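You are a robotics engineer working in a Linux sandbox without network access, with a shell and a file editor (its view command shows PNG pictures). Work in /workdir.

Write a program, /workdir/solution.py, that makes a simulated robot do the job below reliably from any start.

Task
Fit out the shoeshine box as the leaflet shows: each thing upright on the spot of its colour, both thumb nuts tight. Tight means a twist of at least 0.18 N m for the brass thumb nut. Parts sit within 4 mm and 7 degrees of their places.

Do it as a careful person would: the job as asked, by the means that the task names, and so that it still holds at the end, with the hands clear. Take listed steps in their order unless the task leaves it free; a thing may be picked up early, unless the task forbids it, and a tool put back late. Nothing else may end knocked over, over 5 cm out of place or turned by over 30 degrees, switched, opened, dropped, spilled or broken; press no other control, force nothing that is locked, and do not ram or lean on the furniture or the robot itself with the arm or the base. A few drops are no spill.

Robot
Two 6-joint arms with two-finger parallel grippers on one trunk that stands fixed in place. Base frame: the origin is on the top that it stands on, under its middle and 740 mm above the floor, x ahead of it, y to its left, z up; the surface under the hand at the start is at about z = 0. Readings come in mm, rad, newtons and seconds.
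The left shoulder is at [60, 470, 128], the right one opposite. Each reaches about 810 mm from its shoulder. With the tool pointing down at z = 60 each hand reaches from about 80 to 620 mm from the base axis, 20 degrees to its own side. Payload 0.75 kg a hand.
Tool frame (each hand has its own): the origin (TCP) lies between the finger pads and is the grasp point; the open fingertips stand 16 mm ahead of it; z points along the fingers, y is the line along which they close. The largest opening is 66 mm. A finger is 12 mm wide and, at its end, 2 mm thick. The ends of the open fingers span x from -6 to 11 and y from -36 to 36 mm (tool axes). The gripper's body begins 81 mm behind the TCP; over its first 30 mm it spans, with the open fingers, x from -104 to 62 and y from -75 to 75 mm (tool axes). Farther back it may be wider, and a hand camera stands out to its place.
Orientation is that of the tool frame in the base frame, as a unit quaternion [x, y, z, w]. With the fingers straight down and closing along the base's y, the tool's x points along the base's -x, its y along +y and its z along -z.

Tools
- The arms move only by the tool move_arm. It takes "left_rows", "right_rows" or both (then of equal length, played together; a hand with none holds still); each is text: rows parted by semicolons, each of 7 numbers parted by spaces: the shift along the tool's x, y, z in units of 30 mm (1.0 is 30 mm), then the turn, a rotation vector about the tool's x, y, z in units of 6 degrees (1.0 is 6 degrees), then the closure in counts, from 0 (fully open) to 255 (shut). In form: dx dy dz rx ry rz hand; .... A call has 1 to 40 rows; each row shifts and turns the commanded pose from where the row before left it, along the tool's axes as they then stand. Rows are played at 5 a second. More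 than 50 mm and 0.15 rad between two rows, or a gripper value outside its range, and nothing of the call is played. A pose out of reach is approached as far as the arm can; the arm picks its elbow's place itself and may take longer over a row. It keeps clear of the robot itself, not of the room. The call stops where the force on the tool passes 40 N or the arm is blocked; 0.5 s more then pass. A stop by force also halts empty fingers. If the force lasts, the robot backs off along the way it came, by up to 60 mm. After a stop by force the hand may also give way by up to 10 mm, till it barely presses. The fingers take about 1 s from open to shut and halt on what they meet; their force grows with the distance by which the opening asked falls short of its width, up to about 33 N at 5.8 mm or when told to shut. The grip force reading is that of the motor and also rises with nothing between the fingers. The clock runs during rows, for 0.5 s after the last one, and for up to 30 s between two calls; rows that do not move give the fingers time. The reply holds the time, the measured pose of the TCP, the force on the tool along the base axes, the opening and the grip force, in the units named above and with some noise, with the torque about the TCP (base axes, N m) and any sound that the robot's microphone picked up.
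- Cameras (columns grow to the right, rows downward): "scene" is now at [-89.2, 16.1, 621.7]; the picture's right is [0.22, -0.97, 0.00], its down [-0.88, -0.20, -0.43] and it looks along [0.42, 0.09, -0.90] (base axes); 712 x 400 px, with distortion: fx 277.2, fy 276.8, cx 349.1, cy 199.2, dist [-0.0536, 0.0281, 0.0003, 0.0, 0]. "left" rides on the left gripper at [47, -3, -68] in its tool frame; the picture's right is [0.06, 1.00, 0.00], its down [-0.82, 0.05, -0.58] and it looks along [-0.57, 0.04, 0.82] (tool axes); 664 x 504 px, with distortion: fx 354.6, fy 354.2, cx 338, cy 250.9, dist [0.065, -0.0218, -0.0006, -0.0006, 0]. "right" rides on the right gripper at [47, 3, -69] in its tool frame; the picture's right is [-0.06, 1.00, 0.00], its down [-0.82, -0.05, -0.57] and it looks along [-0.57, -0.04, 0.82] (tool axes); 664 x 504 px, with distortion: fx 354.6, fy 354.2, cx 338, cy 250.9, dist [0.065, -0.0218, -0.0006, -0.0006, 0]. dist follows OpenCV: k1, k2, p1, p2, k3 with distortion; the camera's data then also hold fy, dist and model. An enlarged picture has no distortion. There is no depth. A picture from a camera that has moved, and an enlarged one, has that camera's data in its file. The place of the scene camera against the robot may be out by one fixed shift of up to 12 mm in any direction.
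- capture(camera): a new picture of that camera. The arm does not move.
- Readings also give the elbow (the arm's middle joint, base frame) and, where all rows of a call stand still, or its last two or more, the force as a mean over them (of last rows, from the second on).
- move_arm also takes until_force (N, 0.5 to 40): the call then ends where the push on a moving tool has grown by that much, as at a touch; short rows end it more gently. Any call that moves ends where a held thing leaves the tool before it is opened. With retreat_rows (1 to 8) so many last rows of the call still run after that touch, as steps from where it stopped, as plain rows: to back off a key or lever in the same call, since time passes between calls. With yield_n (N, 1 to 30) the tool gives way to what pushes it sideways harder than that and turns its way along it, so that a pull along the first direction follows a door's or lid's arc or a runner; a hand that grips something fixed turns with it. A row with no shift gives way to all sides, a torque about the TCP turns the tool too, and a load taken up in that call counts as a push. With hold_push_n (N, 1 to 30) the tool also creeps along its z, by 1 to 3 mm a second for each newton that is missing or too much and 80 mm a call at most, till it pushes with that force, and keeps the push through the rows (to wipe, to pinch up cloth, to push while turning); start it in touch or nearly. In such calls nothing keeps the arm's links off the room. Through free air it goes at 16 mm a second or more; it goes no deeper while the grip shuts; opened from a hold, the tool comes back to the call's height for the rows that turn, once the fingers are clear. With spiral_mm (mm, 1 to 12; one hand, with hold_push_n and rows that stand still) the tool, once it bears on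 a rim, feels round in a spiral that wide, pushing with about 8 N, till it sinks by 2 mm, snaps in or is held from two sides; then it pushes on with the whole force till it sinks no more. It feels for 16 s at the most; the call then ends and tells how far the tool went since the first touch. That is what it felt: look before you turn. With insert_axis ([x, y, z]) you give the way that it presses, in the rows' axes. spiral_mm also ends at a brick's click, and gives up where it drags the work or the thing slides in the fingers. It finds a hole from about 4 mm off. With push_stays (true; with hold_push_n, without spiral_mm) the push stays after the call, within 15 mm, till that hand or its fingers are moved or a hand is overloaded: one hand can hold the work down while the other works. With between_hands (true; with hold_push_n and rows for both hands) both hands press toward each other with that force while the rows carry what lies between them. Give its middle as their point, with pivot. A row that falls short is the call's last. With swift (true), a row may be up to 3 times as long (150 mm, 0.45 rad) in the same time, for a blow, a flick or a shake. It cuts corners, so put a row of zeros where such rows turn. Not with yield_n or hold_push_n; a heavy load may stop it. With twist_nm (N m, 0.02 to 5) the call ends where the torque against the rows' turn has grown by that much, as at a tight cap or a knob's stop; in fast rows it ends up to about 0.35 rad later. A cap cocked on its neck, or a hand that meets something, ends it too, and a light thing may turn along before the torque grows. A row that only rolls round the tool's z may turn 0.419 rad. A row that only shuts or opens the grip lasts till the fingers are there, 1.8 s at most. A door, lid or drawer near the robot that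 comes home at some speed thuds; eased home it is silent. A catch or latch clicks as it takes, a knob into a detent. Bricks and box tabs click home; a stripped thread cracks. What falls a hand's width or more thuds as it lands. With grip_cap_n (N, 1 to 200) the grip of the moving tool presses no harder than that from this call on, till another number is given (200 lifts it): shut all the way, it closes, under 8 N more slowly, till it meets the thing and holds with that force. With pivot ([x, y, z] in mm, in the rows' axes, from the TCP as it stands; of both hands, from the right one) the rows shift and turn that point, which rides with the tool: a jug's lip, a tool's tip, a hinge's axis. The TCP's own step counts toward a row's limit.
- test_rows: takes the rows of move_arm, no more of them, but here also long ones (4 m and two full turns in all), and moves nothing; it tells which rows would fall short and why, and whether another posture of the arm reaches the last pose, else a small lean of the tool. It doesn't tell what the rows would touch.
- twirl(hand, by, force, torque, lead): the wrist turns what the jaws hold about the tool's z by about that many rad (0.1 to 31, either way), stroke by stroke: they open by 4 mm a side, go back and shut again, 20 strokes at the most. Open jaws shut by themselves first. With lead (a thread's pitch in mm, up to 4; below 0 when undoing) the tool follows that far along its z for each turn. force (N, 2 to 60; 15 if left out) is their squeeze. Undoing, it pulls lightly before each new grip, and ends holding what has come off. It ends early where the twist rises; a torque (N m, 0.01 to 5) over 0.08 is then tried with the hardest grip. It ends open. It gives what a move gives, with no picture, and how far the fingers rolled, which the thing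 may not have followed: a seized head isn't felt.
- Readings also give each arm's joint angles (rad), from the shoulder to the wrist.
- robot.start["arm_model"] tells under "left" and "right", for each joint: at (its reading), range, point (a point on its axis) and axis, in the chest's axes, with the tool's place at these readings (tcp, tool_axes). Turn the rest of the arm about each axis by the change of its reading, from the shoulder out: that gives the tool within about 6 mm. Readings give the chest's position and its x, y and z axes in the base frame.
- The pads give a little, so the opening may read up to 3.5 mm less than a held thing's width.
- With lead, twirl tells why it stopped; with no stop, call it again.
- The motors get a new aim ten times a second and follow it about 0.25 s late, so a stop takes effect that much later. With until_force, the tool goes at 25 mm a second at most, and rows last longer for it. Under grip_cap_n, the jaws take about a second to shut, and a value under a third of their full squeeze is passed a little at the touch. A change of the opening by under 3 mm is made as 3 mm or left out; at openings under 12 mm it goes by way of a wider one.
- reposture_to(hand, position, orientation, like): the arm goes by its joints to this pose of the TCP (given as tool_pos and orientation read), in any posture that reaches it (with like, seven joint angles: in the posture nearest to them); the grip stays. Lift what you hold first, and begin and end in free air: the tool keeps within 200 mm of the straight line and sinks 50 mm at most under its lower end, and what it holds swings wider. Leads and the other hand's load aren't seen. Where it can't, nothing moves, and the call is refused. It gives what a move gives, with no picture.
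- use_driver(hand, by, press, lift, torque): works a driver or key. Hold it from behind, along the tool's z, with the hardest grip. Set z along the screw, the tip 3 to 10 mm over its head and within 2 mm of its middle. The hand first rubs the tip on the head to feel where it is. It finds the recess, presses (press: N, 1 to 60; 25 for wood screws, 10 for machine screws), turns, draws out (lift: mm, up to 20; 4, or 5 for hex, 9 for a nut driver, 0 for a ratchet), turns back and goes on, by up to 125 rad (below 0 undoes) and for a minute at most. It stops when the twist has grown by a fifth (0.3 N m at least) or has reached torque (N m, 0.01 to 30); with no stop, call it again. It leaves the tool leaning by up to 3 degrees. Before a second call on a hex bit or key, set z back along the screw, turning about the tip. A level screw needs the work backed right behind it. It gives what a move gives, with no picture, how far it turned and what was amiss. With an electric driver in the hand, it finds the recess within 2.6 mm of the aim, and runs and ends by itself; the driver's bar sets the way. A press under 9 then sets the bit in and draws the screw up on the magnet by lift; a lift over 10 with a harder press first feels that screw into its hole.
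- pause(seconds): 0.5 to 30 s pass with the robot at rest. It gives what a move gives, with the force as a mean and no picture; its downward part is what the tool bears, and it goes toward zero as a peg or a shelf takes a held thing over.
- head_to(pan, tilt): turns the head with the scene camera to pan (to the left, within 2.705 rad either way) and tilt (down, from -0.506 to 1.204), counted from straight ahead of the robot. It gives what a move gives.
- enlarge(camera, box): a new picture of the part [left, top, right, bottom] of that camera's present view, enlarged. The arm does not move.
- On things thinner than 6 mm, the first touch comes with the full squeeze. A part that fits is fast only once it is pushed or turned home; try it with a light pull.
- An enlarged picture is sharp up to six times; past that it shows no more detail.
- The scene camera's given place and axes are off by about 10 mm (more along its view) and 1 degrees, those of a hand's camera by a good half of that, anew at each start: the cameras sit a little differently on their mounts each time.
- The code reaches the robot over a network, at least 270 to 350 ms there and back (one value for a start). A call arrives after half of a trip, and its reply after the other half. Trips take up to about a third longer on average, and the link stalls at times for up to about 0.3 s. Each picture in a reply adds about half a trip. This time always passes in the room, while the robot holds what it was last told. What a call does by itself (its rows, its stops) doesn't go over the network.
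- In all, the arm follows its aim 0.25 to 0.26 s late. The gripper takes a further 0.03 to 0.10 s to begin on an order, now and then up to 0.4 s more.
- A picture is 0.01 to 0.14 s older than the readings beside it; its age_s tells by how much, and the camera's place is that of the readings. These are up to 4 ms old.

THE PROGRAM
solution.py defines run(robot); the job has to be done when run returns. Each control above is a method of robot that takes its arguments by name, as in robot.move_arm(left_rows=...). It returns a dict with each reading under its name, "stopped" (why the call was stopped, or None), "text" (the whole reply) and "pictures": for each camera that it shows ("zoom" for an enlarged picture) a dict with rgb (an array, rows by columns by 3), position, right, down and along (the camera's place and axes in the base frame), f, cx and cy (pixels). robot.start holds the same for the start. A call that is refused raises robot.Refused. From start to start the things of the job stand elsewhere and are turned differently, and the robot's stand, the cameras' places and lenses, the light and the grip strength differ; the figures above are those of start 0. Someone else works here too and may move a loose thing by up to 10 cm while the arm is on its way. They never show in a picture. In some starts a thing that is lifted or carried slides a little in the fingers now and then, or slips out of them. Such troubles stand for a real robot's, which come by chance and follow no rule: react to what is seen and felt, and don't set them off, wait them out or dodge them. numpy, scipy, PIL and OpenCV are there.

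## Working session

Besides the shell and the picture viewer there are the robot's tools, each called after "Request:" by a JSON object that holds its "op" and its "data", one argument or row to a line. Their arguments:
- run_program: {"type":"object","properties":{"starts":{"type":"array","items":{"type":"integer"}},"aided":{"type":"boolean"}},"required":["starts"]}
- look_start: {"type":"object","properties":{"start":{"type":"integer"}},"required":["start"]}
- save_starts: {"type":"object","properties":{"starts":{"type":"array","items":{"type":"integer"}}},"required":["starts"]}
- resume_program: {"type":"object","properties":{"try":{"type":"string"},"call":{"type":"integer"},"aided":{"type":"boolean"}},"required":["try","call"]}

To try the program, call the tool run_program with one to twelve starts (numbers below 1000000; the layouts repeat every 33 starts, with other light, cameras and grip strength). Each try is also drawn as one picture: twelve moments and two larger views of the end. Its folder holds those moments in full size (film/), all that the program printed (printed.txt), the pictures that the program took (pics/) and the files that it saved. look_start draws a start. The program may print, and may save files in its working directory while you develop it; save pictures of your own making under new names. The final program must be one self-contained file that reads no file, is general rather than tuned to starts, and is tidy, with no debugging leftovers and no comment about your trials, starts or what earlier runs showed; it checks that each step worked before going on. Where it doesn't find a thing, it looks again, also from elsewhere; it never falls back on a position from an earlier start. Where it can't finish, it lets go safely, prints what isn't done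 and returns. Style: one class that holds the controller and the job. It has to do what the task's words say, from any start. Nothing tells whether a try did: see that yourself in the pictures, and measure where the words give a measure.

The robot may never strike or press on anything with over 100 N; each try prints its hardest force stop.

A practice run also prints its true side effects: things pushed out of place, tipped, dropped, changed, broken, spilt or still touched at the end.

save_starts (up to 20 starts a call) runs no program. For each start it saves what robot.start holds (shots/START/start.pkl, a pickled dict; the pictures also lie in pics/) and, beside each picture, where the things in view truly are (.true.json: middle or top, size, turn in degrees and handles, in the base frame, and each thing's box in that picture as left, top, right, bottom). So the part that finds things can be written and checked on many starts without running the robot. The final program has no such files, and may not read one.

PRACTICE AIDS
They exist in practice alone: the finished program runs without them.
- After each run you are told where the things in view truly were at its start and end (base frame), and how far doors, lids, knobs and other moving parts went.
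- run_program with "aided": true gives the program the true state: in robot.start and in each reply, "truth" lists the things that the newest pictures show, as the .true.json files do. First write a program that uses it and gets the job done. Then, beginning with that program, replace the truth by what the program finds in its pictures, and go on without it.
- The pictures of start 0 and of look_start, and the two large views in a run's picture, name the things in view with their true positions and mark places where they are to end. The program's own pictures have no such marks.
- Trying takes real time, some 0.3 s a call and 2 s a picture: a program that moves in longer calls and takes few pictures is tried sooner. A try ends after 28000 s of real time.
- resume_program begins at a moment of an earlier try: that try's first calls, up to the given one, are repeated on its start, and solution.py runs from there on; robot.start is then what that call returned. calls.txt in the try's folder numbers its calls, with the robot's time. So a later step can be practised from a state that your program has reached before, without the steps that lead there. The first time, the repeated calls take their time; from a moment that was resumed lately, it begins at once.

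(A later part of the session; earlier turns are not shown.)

View /workdir/tmp/m0.png

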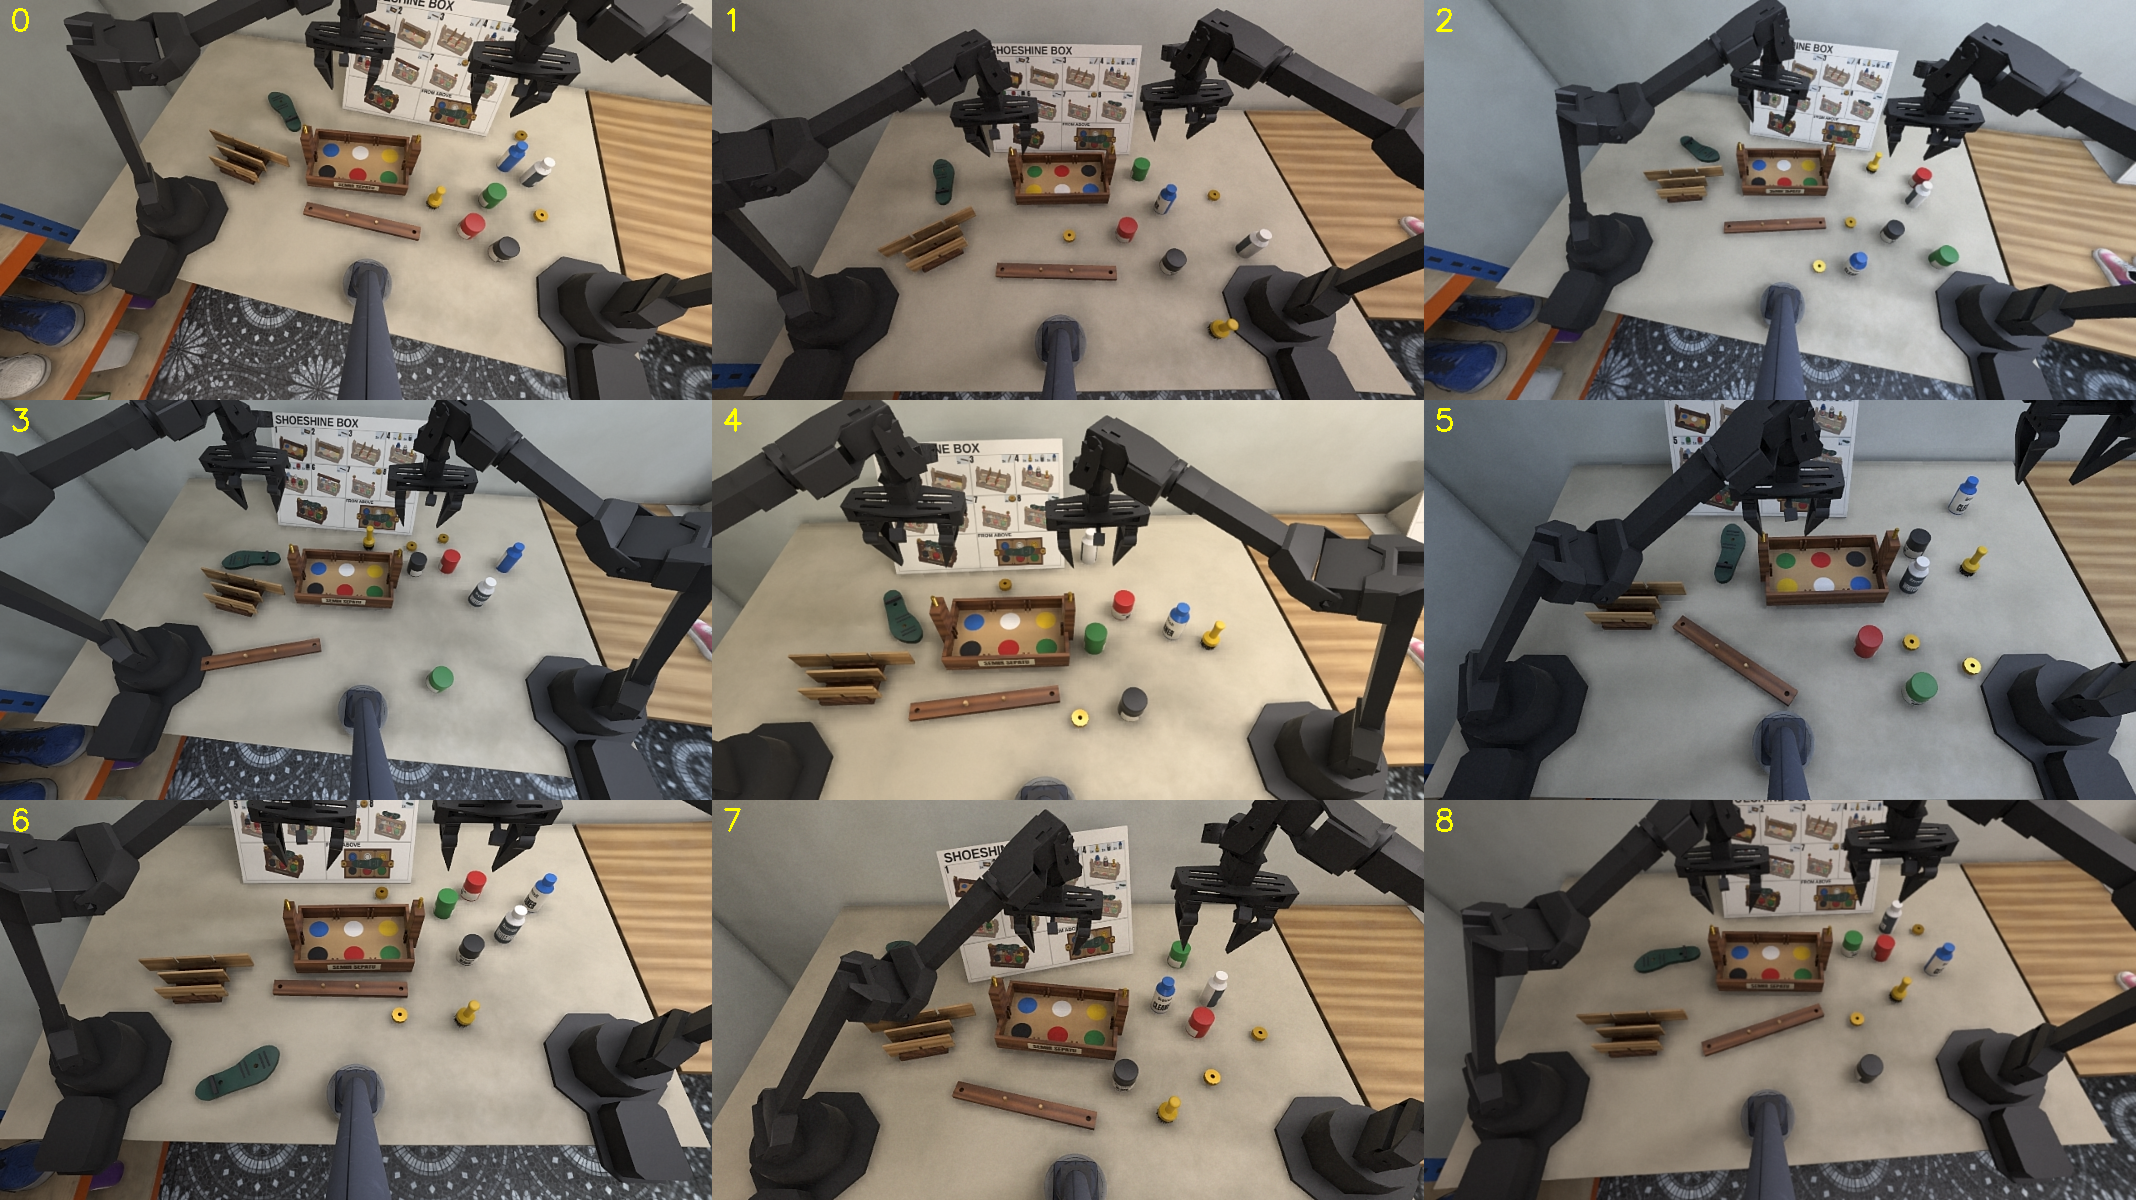

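View /workdir/tmp/m1.png

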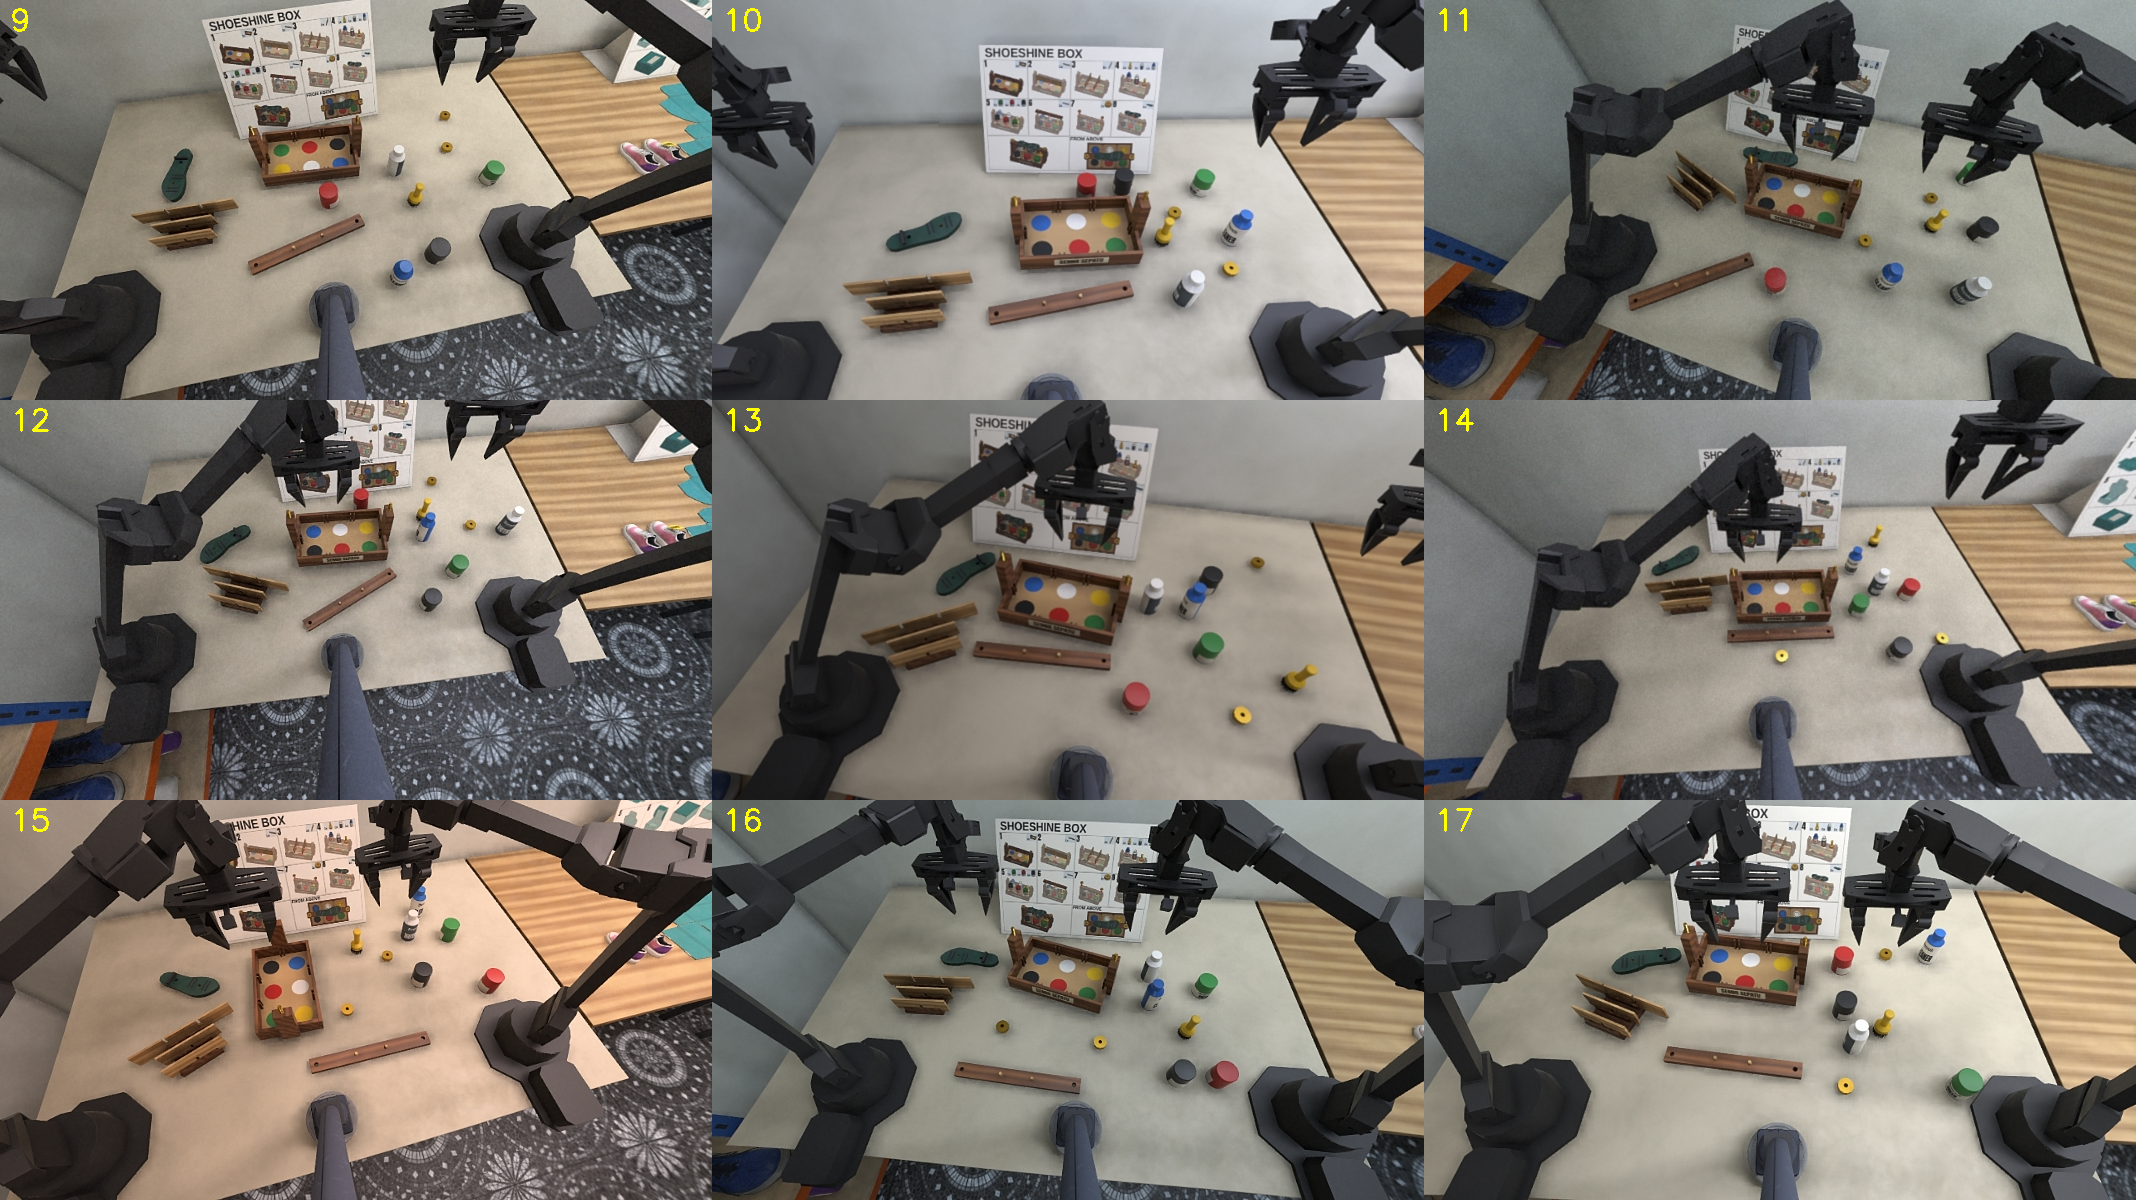

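```bash
cd /workdir; cat > solution.py <<'E'
import numpy as np
def run(robot):
    print(robot.start.keys())
    print(robot.start.get('truth'))
    def z(b):
        r=robot.enlarge(camera='scene',box=b)
        p=r['pictures']['zoom']
        print({k:(v if k!='rgb' else v.shape) for k,v in p.items()})
        return r
    r=z([260,35,460,180]); print(r['text'])
    z([270,50,370,110]); z([360,50,460,110]); z([265,90,365,140]); z([355,90,455,140]); z([270,130,370,175]); z([355,130,455,175])
    z([290,170,440,280]); z([120,255,270,345]); z([165,200,260,260]); z([270,270,430,335]); z([430,160,550,315])
E
```

```text
(no output)
```

Request:
{"op": "run_program", "data": {
  "starts": [10],
  "aided": true
}}

```text
start 10: the program ran to its end; ended at 6 s after 12 calls; force stops 0; side effects: none; picture: runs/004_start10/film.png
truly, at the start (base frame, mm): shoeshine box middle [337.0, -67.0, 74.0], turned -89.0 degrees; long divider middle [221.0, 264.0, 34.0], turned -85.0 degrees; short divider middle [151.0, 258.0, 34.0], turned -85.0 degrees; short divider middle [186.0, 261.0, 34.0], turned -85.0 degrees; blue cleaner bottle middle [316.0, -408.0, 48.0], turned -170.0 degrees; white whitener bottle middle [184.0, -264.0, 48.0], turned 138.0 degrees; yellow dauber brush middle [319.0, -252.0, 39.0], turned 134.0 degrees; black cream jar middle [472.0, -186.0, 28.0], turned 86.0 degrees; red cream jar middle [458.0, -96.0, 28.0], turned 174.0 degrees; green cream jar middle [463.0, -380.0, 28.0], turned -161.0 degrees; bridge bar middle [185.0, -26.0, 12.0], turned -81.0 degrees; green footrest middle [355.0, 268.0, 11.0], turned -67.0 degrees; brass thumb nut middle [238.0, -378.0, 8.0], turned 8.0 degrees; brass thumb nut middle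 [388.0, -297.0, 8.0], turned -108.0 degrees; wooden divider holder middle [186.0, 261.0, 13.0], turned -85.0 degrees
truly, at the end (base frame, mm): shoeshine box middle [337.0, -67.0, 74.0], turned -89.0 degrees; long divider middle [221.0, 264.0, 34.0], turned -85.0 degrees; short divider middle [151.0, 258.0, 34.0], turned -85.0 degrees; short divider middle [186.0, 261.0, 34.0], turned -85.0 degrees; blue cleaner bottle middle [316.0, -408.0, 48.0], turned -170.0 degrees; white whitener bottle middle [184.0, -264.0, 48.0], turned 138.0 degrees; yellow dauber brush middle [319.0, -252.0, 39.0], turned 134.0 degrees; black cream jar middle [472.0, -186.0, 28.0], turned 86.0 degrees; red cream jar middle [458.0, -96.0, 28.0], turned 174.0 degrees; green cream jar middle [463.0, -380.0, 28.0], turned -161.0 degrees; bridge bar middle [185.0, -26.0, 12.0], turned -81.0 degrees; green footrest middle [355.0, 268.0, 11.0], turned -67.0 degrees; brass thumb nut middle [238.0, -378.0, 8.0], turned 8.0 degrees; brass thumb nut middle [388.0, -297.0, 8.0], turned -108.0 degrees; wooden divider holder middle [186.0, 261.0, 13.0], turned -85.0 degrees
), 'right': array([-0.0454, -0.999 ,  0.    ]), 'down': array([-0.7775,  0.0353, -0.628 ]), 'along': array([ 0.6273, -0.0285, -0.7783]), 'f': 2235.2, 'cx': -40.7, 'cy': 973.8, 'age_s': 0.053, 'rgb': (398, 712, 3)}
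{'position': array([-67.1,  -4.2, 641.5]), 'right': array([-0.0454, -0.999 ,  0.    ]), 'down': array([-0.7775,  0.0353, -0.628 ]), 'along': array([ 0.6273, -0.0285, -0.7783]), 'f': 2456.6, 'cx': 599.2, 'cy': 798.0, 'age_s': 0.032, 'rgb': (398, 712, 3)}
{'position': array([-67.1,  -4.2, 641.5]), 'right': array([-0.0454, -0.999 ,  0.    ]), 'down': array([-0.7775,  0.0353, -0.628 ]), 'along': array([ 0.6273, -0.0285, -0.7783]), 'f': 2450.5, 'cx': -41.7, 'cy': 796.8, 'age_s': 0.045, 'rgb': (398, 712, 3)}
{'position': array([-67.1,  -4.2, 641.5]), 'right': array([-0.0454, -0.999 ,  0.    ]), 'down': array([-0.7775,  0.0353, -0.628 ]), 'along': array([ 0.6273, -0.0285, -0.7783]), 'f': 2464.9, 'cx': 563.5, 'cy': 531.4, 'age_s': 0.045, 'rgb': (398, 712, 3)}
{'position': array([-67.1,  -4.2, 641.5]), 'right': array([-0.0454, -0.999 ,  0.    ]), 'down': array([-0.7775,  0.0353, -0.628 ]), 'along': array([ 0.6273, -0.0285, -0.7783]), 'f': 2458.7, 'cx': -41.9, 'cy': 531.2, 'age_s': 0.051, 'rgb': (398, 712, 3)}
{'position': array([-67.1,  -4.2, 641.5]), 'right': array([-0.0454, -0.999 ,  0.    ]), 'down': array([-0.7775,  0.0353, -0.628 ]), 'along': array([ 0.6273, -0.0285, -0.7783]), 'f': 1248.8, 'cx': 298.2, 'cy': 105.4, 'age_s': 0.03, 'rgb': (398, 712, 3)}
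{'position': array([-67.1,  -4.2, 641.5]), 'right': array([-0.0454, -0.999 ,  0.    ]), 'down': array([-0.7775,  0.0353, -0.628 ]), 'along': array([ 0.6273, -0.0285, -0.7783]), 'f': 1482.7, 'cx': 1024.9, 'cy': -239.0, 'age_s': 0.033, 'rgb': (398, 712, 3)}
{'position': array([-67.1,  -4.2, 641.5]), 'right': array([-0.0454, -0.999 ,  0.    ]), 'down': array([-0.7775,  0.0353, -0.628 ]), 'along': array([ 0.6273, -0.0285, -0.7783]), 'f': 2269.3, 'cx': 1257.0, 'cy': -5.1, 'age_s': 0.023, 'rgb': (398, 712, 3)}
{'position': array([-67.1,  -4.2, 641.5]), 'right': array([-0.0454, -0.999 ,  0.    ]), 'down': array([-0.7775,  0.0353, -0.628 ]), 'along': array([ 0.6273, -0.0285, -0.7783]), 'f': 1532.6, 'cx': 351.8, 'cy': -260.4, 'age_s': 0.022, 'rgb': (398, 712, 3)}
{'position': array([-67.1,  -4.2, 641.5]), 'right': array([-0.0454, -0.999 ,  0.    ]), 'down': array([-0.7775,  0.0353, -0.628 ]), 'along': array([ 0.6273, -0.0285, -0.7783]), 'f': 875.2, 'cx': -3.9, 'cy': 100.4, 'age_s': 0.042, 'rgb': (398, 712, 3)}
```

```bash
cd /workdir; ls -R runs/004_start10; cat runs/004_start10/printed.txt | cut -c1-3000 | head -30; cat runs/004_start10/calls.txt; cat > tmp/grid.py <<'E'
import sys, cv2, numpy as np
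# usage: grid.py out cols scale files...
out=sys.argv[1]; cols=int(sys.argv[2]); sc=float(sys.argv[3]); fs=sys.argv[4:]
ims=[cv2.imread(f) for f in fs]
H=max(i.shape[0] for i in ims); W=max(i.shape[1] for i in ims)
o=[]
for f,i in zip(fs,ims):
    c=np.zeros((H,W,3),np.uint8); c[:i.shape[0],:i.shape[1]]=i
    c=cv2.resize(c,None,fx=sc,fy=sc,interpolation=cv2.INTER_AREA if sc<1 else cv2.INTER_CUBIC)
    cv2.putText(c,f.split('/')[-1][:-4],(4,14),0,0.5,(0,255,255),1)
    o.append(c)
while len(o)%cols: o.append(o[0]*0)
cv2.imwrite(out,np.vstack([np.hstack(o[k:k+cols]) for k in range(0,len(o),cols)]))
E
cd runs/004_start10/pics; python3 ../../../tmp/grid.py ../../../tmp/a.png 2 1.3 00[2-7]_zoom.png;  python3 ../../../tmp/grid.py ../../../tmp/b.png 2 1.3 001_zoom.png 00[89]_zoom.png 01*_zoom.png
```

```text
runs/004_start10:
calls.txt
film
film.png
pics
printed.txt
solution.py

runs/004_start10/film:
00_0s.png
01_0s.png
02_0s.png
03_5s.png
04_5s.png
05_5s.png
06_5s.png
07_5s.png
08_5s.png
09_6s.png
10_6s.png
11_6s.png

runs/004_start10/pics:
000_left.json
000_left.png
000_right.json
000_right.png
000_scene.json
000_scene.png
001_zoom.json
001_zoom.png
002_zoom.json
002_zoom.png
003_zoom.json
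003_zoom.png
004_zoom.json
004_zoom.png
005_zoom.json
005_zoom.png
006_zoom.json
006_zoom.png
007_zoom.json
007_zoom.png
008_zoom.json
008_zoom.png
009_zoom.json
009_zoom.png
010_zoom.json
010_zoom.png
011_zoom.json
011_zoom.png
013_zoom.json
013_zoom.png
dict_keys(['stopped', 'text', 'time', 'left_tool_pos', 'left_orientation', 'left_contact_force', 'left_moment', 'left_opening', 'left_grip_force', 'left_joint angles', 'left_elbow', 'right_tool_pos', 'right_orientation', 'right_contact_force', 'right_moment', 'right_opening', 'right_grip_force', 'right_joint angles', 'right_elbow', 'chest position', 'chest axes', 'head pan, tilt', 'truth', 'pictures', 'arm_model'])
[{'name': 'shoeshine box', 'centre': [337.0, -67.0, 74.0], 'size': [272.0, 152.0, 147.0], 'yaw': -89.0, 'tilt': 0, 'foot_top_z': [0.0, 147.0]}, {'name': 'long divider', 'centre': [221.0, 264.0, 34.0], 'size': [230.0, 5.0, 44.0], 'yaw': -85.0, 'tilt': 0, 'foot_top_z': [12.0, 56.0]}, {'name': 'short divider', 'centre': [151.0, 258.0, 34.0], 'size': [134.0, 5.0, 44.0], 'yaw': -85.0, 'tilt': 0, 'foot_top_z': [12.0, 56.0]}, {'name': 'short divider', 'centre': [186.0, 261.0, 34.0], 'size': [134.0, 5.0, 44.0], 'yaw': -85.0, 'tilt': 0, 'foot_top_z': [12.0, 56.0]}, {'name': 'blue cleaner bottle', 'centre': [316.0, -408.0, 48.0], 'size': [40.0, 40.0, 95.0], 'yaw': -170.0, 'tilt': 0, 'foot_top_z': [0.0, 95.0]}, {'name': 'white whitener bottle', 'centre': [184.0, -264.0, 48.0], 'size': [40.0, 40.0, 95.0], 'yaw': 138.0, 'tilt': 0, 'foot_top_z': [0.0, 95.0]}, {'name': 'yellow dauber brush', 'centre': [319.0, -252.0, 39.0], 'size': [34.0, 34.0, 78.0], 'yaw': 134.0, 'tilt': 0, 'foot_top_z': [0.0, 78.0]}, {'name': 'black cream jar', 'centre': [472.0, -186.0, 28.0], 'size': [46.0, 46.0, 56.0], 'yaw': 86.0, 'tilt': 0, 'foot_top_z':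 [0.0, 56.0]}, {'name': 'red cream jar', 'centre': [458.0, -96.0, 28.0], 'size': [46.0, 46.0, 56.0], 'yaw': 174.0, 'tilt': 0, 'foot_top_z': [0.0, 56.0]}, {'name': 'green cream jar', 'centre': [463.0, -380.0, 28.0], 'size': [46.0, 46.0, 56.0], 'yaw': -161.0, 'tilt': 0, 'foot_top_z': [0.0, 56.0]}, {'name': 'bridge bar', 'centre': [185.0, -26.0, 12.0], 'size': [280.0, 32.0, 23.0], 'yaw': -81.0, 'tilt': 0, 'foot_top_z': [0.0, 23.0]}, {'name': 'green footrest', 'centre': [355.0, 268.0, 11.0], 'size': [168.0, 61.0, 22.0], 'yaw': -67.0, 'tilt': 0, 'foot_top_z': [0.0, 22.0]}, {'name': 'brass thumb nut', 'centre': [238.0, -378.0, 8.0], 'size': [30.0, 30.0, 16.0], 'yaw': 8.0, 'tilt': 0, 'foot_top_z': [0.0, 16.0]}, {'name': 'brass thumb nut', 'centre': [388.0, -297.0, 8.0], 'size': [30.0, 30.0, 16.0], 'yaw': -108.0, 'tilt': 0, 'foot_top_z': [0.0, 16.0]}, {'name': 'wooden divider holder', 'centre': [186.0, 261.0, 13.0], 'size': [100.0, 90.0, 26.0], 'yaw': -85.0, 'tilt': 0, 'foot_top_z': [0.0, 26.0]}]
{'position': array([-67.1,  -4.2, 641.5]), 'right': array([-0.0454, -0.999 ,  0.    ]), 'down': array([-0.7774,  0.0353, -0.628 ]), 'along': array([ 0.6273, -0.0285, -0.7783]), 'f': 936.3, 'cx': 325.9, 'cy': 449.4, 'age_s': 0.037, 'rgb': (398, 712, 3)}
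2.69 times; it has an f, cx and cy of its own
{'position': array([-67.1,  -4.2, 641.5]), 'right': array([-0.0454, -0.999 ,  0.    ]), 'down': array([-0.7775,  0.0353, -0.628 ]), 'along': array([ 0.6273, -0.0285, -0.7783]), 'f': 2247.5, 'cx': 546.3, 'cy': 977.0, 'age_s': 0.033, 'rgb': (398, 712, 3)}
{'position': array([-67.1,  -4.2, 641.5]), 'right': array([-0.0454, -0.999 ,  0.    ]), 'down': array([-0.7775,  0.0353, -0.628 ]), 'along': array([ 0.6273, -0.0285, -0.7783]), 'f': 2235.2, 'cx': -40.7, 'cy': 973.8, 'age_s': 0.053, 'rgb': (398, 712, 3)}
{'position': array([-67.1,  -4.2, 641.5]), 'right': array([-0.0454, -0.999 ,  0.    ]), 'down': array([-0.7775,  0.0353, -0.628 ]), 'along': array([ 0.6273, -0.0285, -0.7783]), 'f': 2456.6, 'cx': 599.2, 'cy': 798.0, 'age_s': 0.032, 'rgb': (398, 712, 3)}
{'position': array([-67.1,  -4.2, 641.5]), 'right': array([-0.0454, -0.999 ,  0.    ]), 'down': array([-0.7775,  0.0353, -0.628 ]), 'along': array([ 0.6273, -0.0285, -0.7783]), 'f': 2450.5, 'cx': -41.7, 'cy': 796.8, 'age_s': 0.045, 'rgb': (398, 712, 3)}
{'position': array([-67.1,  -4.2, 641.5]), 'right': array([-0.0454, -0.999 ,  0.    ]), 'down': array([-0.7775,  0.0353, -0.628 ]), 'along': array([ 0.6273, -0.0285, -0.7783]), 'f': 2464.9, 'cx': 563.5, 'cy': 531.4, 'age_s': 0.045, 'rgb': (398, 712, 3)}
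{'position': array([-67.1,  -4.2, 641.5]), 'right': array([-0.0454, -0.999 ,  0.    ]), 'down': array([-0.7775,  0.0353, -0.628 ]), 'along': array([ 0.6273, -0.0285, -0.7783]), 'f': 2458.7, 'cx': -41.9, 'cy': 531.2, 'age_s': 0.051, 'rgb': (398, 712, 3)}
{'position': array([-67.1,  -4.2, 641.5]), 'right': array([-0.0454, -0.999 ,  0.    ]), 'down': array([-0.7775,  0.0353, -0.628 ]), 'along': array([ 0.6273, -0.0285, -0.7783]), 'f': 1248.8, 'cx': 298.2, 'cy': 105.4, 'age_s': 0.03, 'rgb': (398, 712, 3)}
{'position': array([-67.1,  -4.2, 641.5]), 'right': array([-0.0454, -0.999 ,  0.    ]), 'down': array([-0.7775,  0.0353, -0.628 ]), 'along': array([ 0.6273, -0.0285, -0.7783]), 'f': 1482.7, 'cx': 1024.9, 'cy': -239.0, 'age_s': 0.033, 'rgb': (398, 712, 3)}
{'position': array([-67.1,  -4.2, 641.5]), 'right': array([-0.0454, -0.999 ,  0.    ]), 'down': array([-0.7775,  0.0353, -0.628 ]), 'along': array([ 0.6273, -0.0285, -0.7783]), 'f': 2269.3, 'cx': 1257.0, 'cy': -5.1, 'age_s': 0.023, 'rgb': (398, 712, 3)}
{'position': array([-67.1,  -4.2, 641.5]), 'right': array([-0.0454, -0.999 ,  0.    ]), 'down': array([-0.7775,  0.0353, -0.628 ]), 'along': array([ 0.6273, -0.0285, -0.7783]), 'f': 1532.6, 'cx': 351.8, 'cy': -260.4, 'age_s': 0.022, 'rgb': (398, 712, 3)}
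{'position': array([-67.1,  -4.2, 641.5]), 'right': array([-0.0454, -0.999 ,  0.    ]), 'down': array([-0.7775,  0.0353, -0.628 ]), 'along': array([ 0.6273, -0.0285, -0.7783]), 'f': 875.2, 'cx': -3.9, 'cy': 100.4, 'age_s': 0.042, 'rgb': (398, 712, 3)}
1 0.2 s enlarge
2 0.7 s enlarge
3 1.2 s enlarge
4 1.7 s enlarge
5 2.2 s enlarge
6 2.7 s enlarge
7 3.2 s enlarge
8 3.7 s enlarge
9 4.4 s enlarge
10 4.9 s enlarge
11 5.5 s enlarge
12 6.0 s enlarge
```

View /workdir/tmp/a.png

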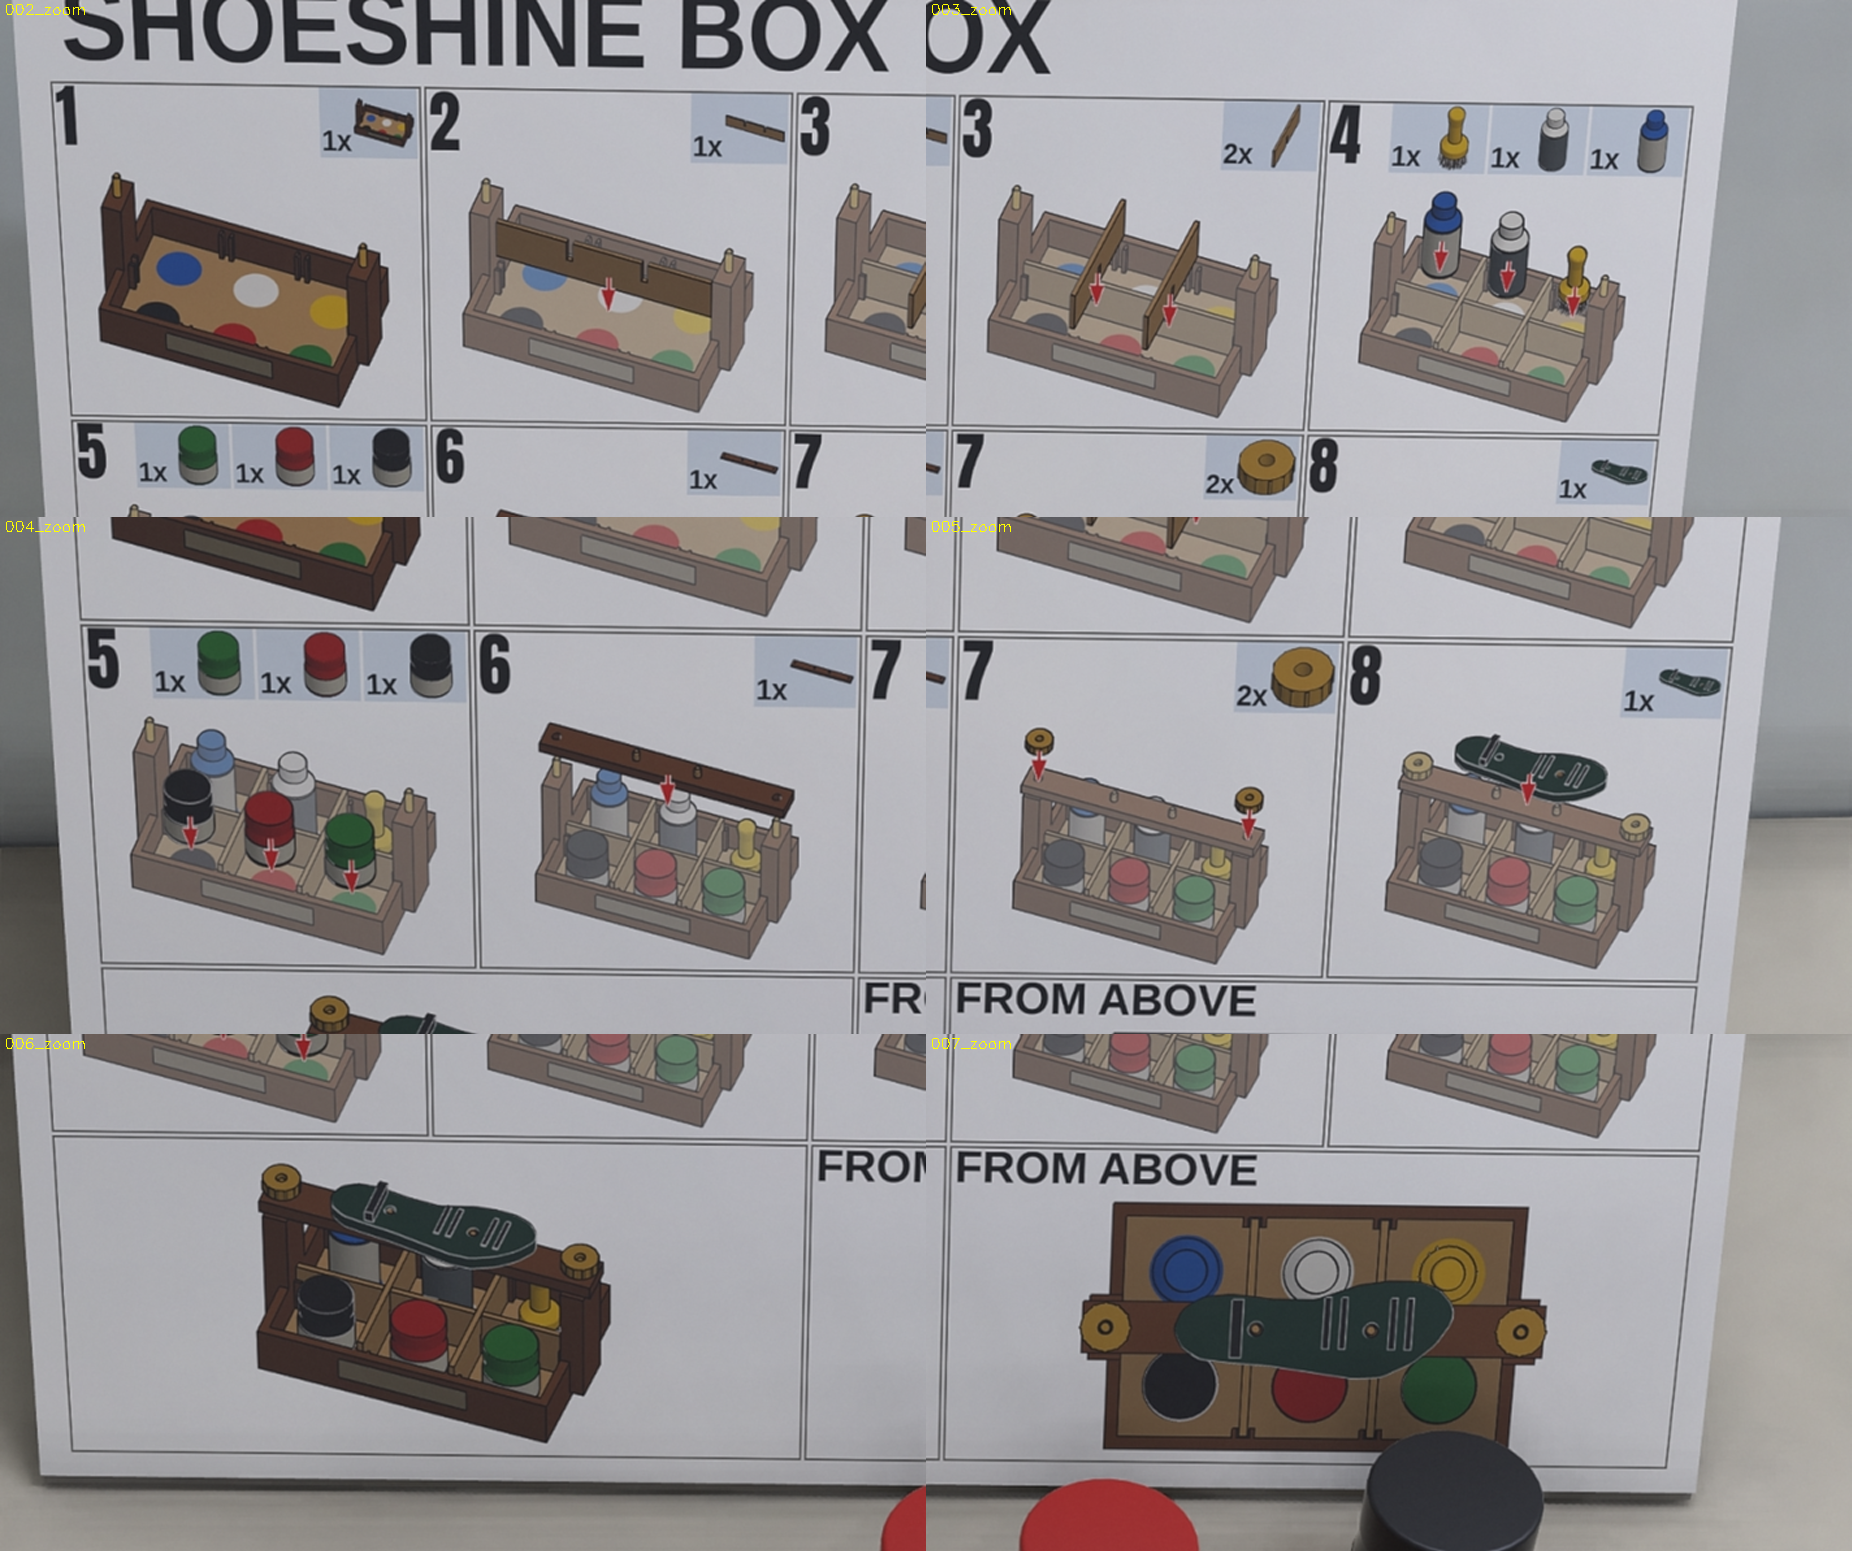

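View /workdir/tmp/b.png

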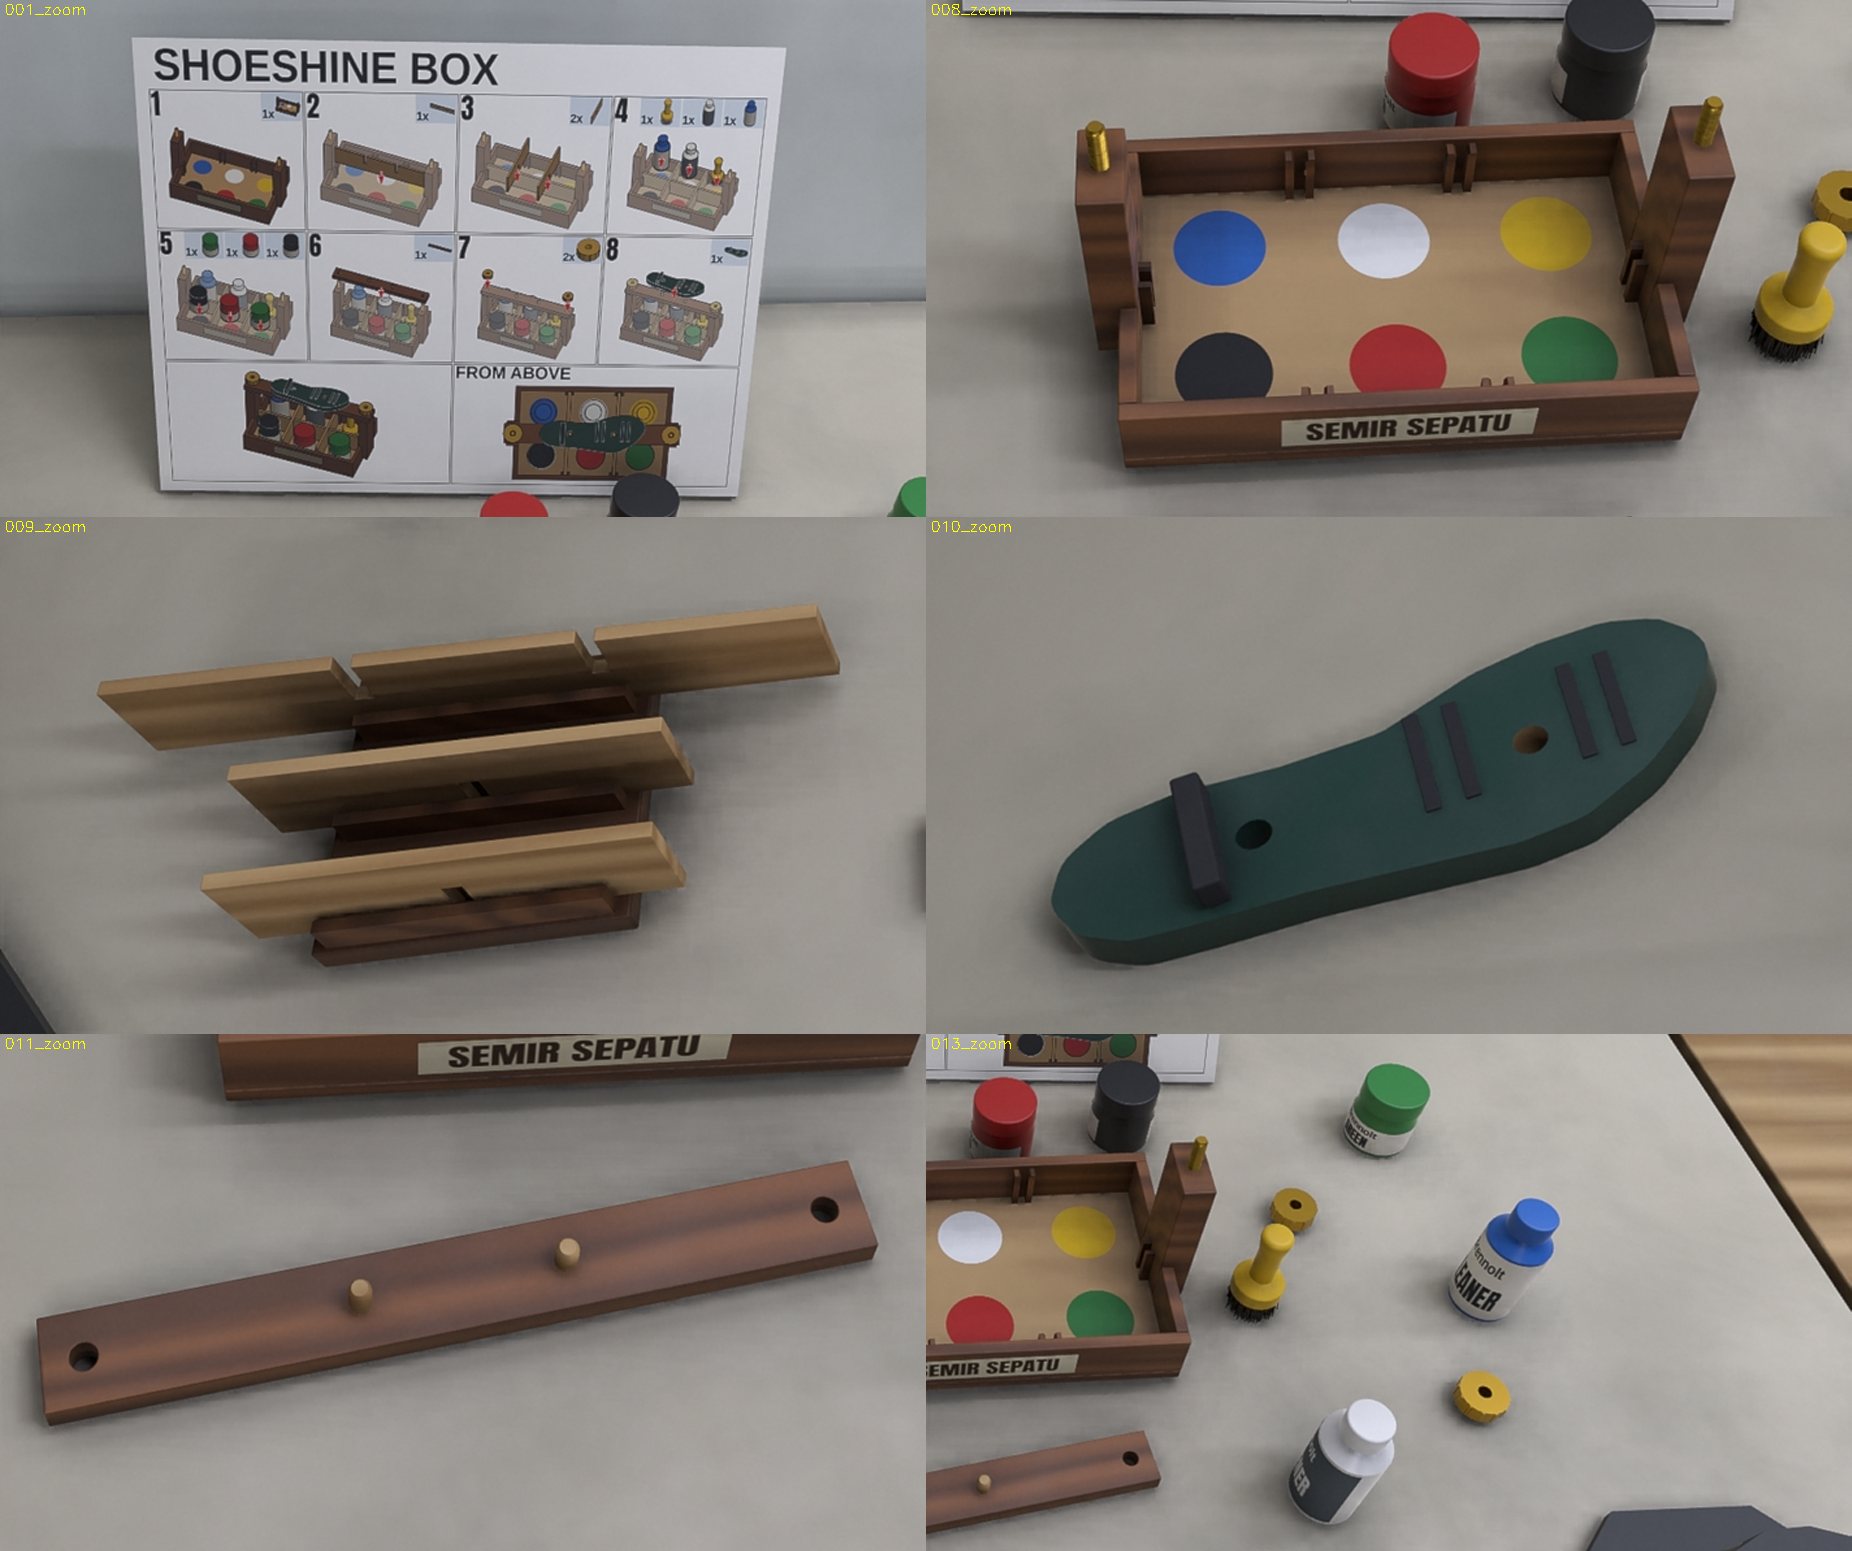

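View /workdir/runs/004_start10/film.png

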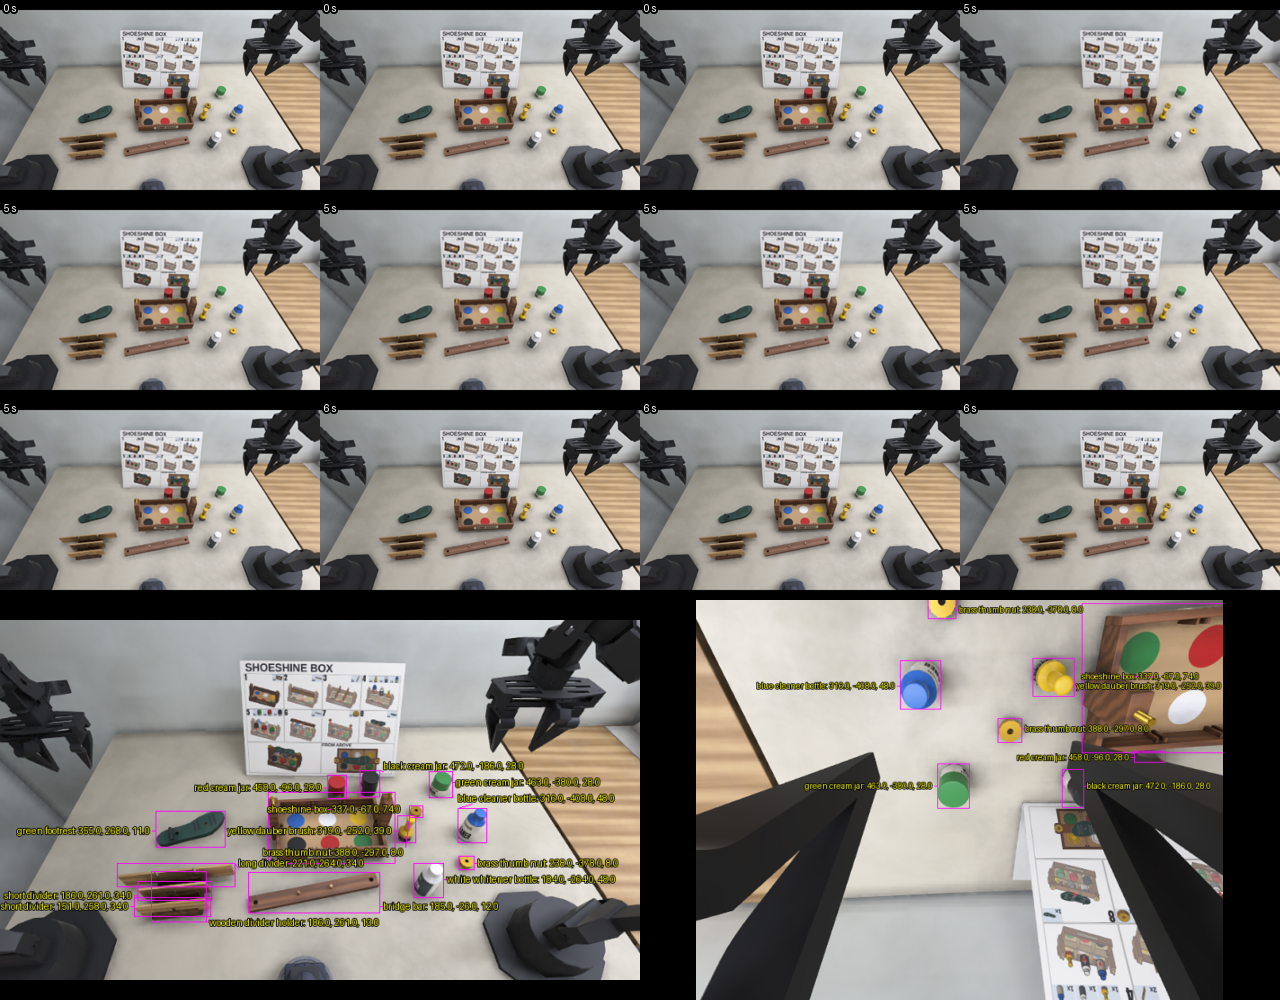

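```bash
cd /workdir; cat > solution.py <<'E'
import numpy as np, time, os, sys, platform
from scipy.spatial.transform import Rotation as Rot
def run(robot):
    print(os.getcwd(), os.cpu_count(), platform.node(), sys.version)
    print([m for m in dir(robot) if not m.startswith('__')])
    t=time.process_time(); a=np.random.rand(1000,1000); [a@a for _ in range(5)]; print('cpu',time.process_time()-t)
    def mv(rows,**k):
        t=time.time()
        r=robot.move_arm(left_rows=';'.join(' '.join('%.4f'%x for x in row) for row in rows),**k)
        print('%.1fs'%(time.time()-t), r['time'], r['left_tool_pos'], r['left_orientation'], r['left_joint angles'], r['left_contact_force'], r['stopped'], list(r['pictures']))
        return r
    print(robot.start['left_tool_pos'])
    z=[0,0,0,0,0,0,0]
    r=mv([z]); print(r['text']); print(r.keys())
    mv([z]); mv([z]*3)
    for d in [(1,0,0),(-1,0,0),(0,1,0),(0,-1,0),(0,0,1),(0,0,-1)]:
        print(d)
        mv([list(d)+[0,0,0,0]]); mv([z]*2)
    for i in range(6): mv([[1/30,0,0,0,0,0,0],z])
    for i in range(6): mv([[-1/30,0,0,0,0,0,0],z])
    t=time.time(); r=robot.capture(camera='left'); print(time.time()-t, r['text'], r.keys())
    t=time.time(); r=robot.pause(seconds=0.5); print(time.time()-t, r['text'], r.keys())
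    t=time.time(); r=robot.head_to(pan=0.1,tilt=1.0); print(time.time()-t, r['text'], r['pictures'].keys())
    t=time.time(); r=robot.test_rows(left_rows='0 -20 0 0 0 0 0'); print(time.time()-t, r['text'], r.keys())
E
```

```text
(no output)
```

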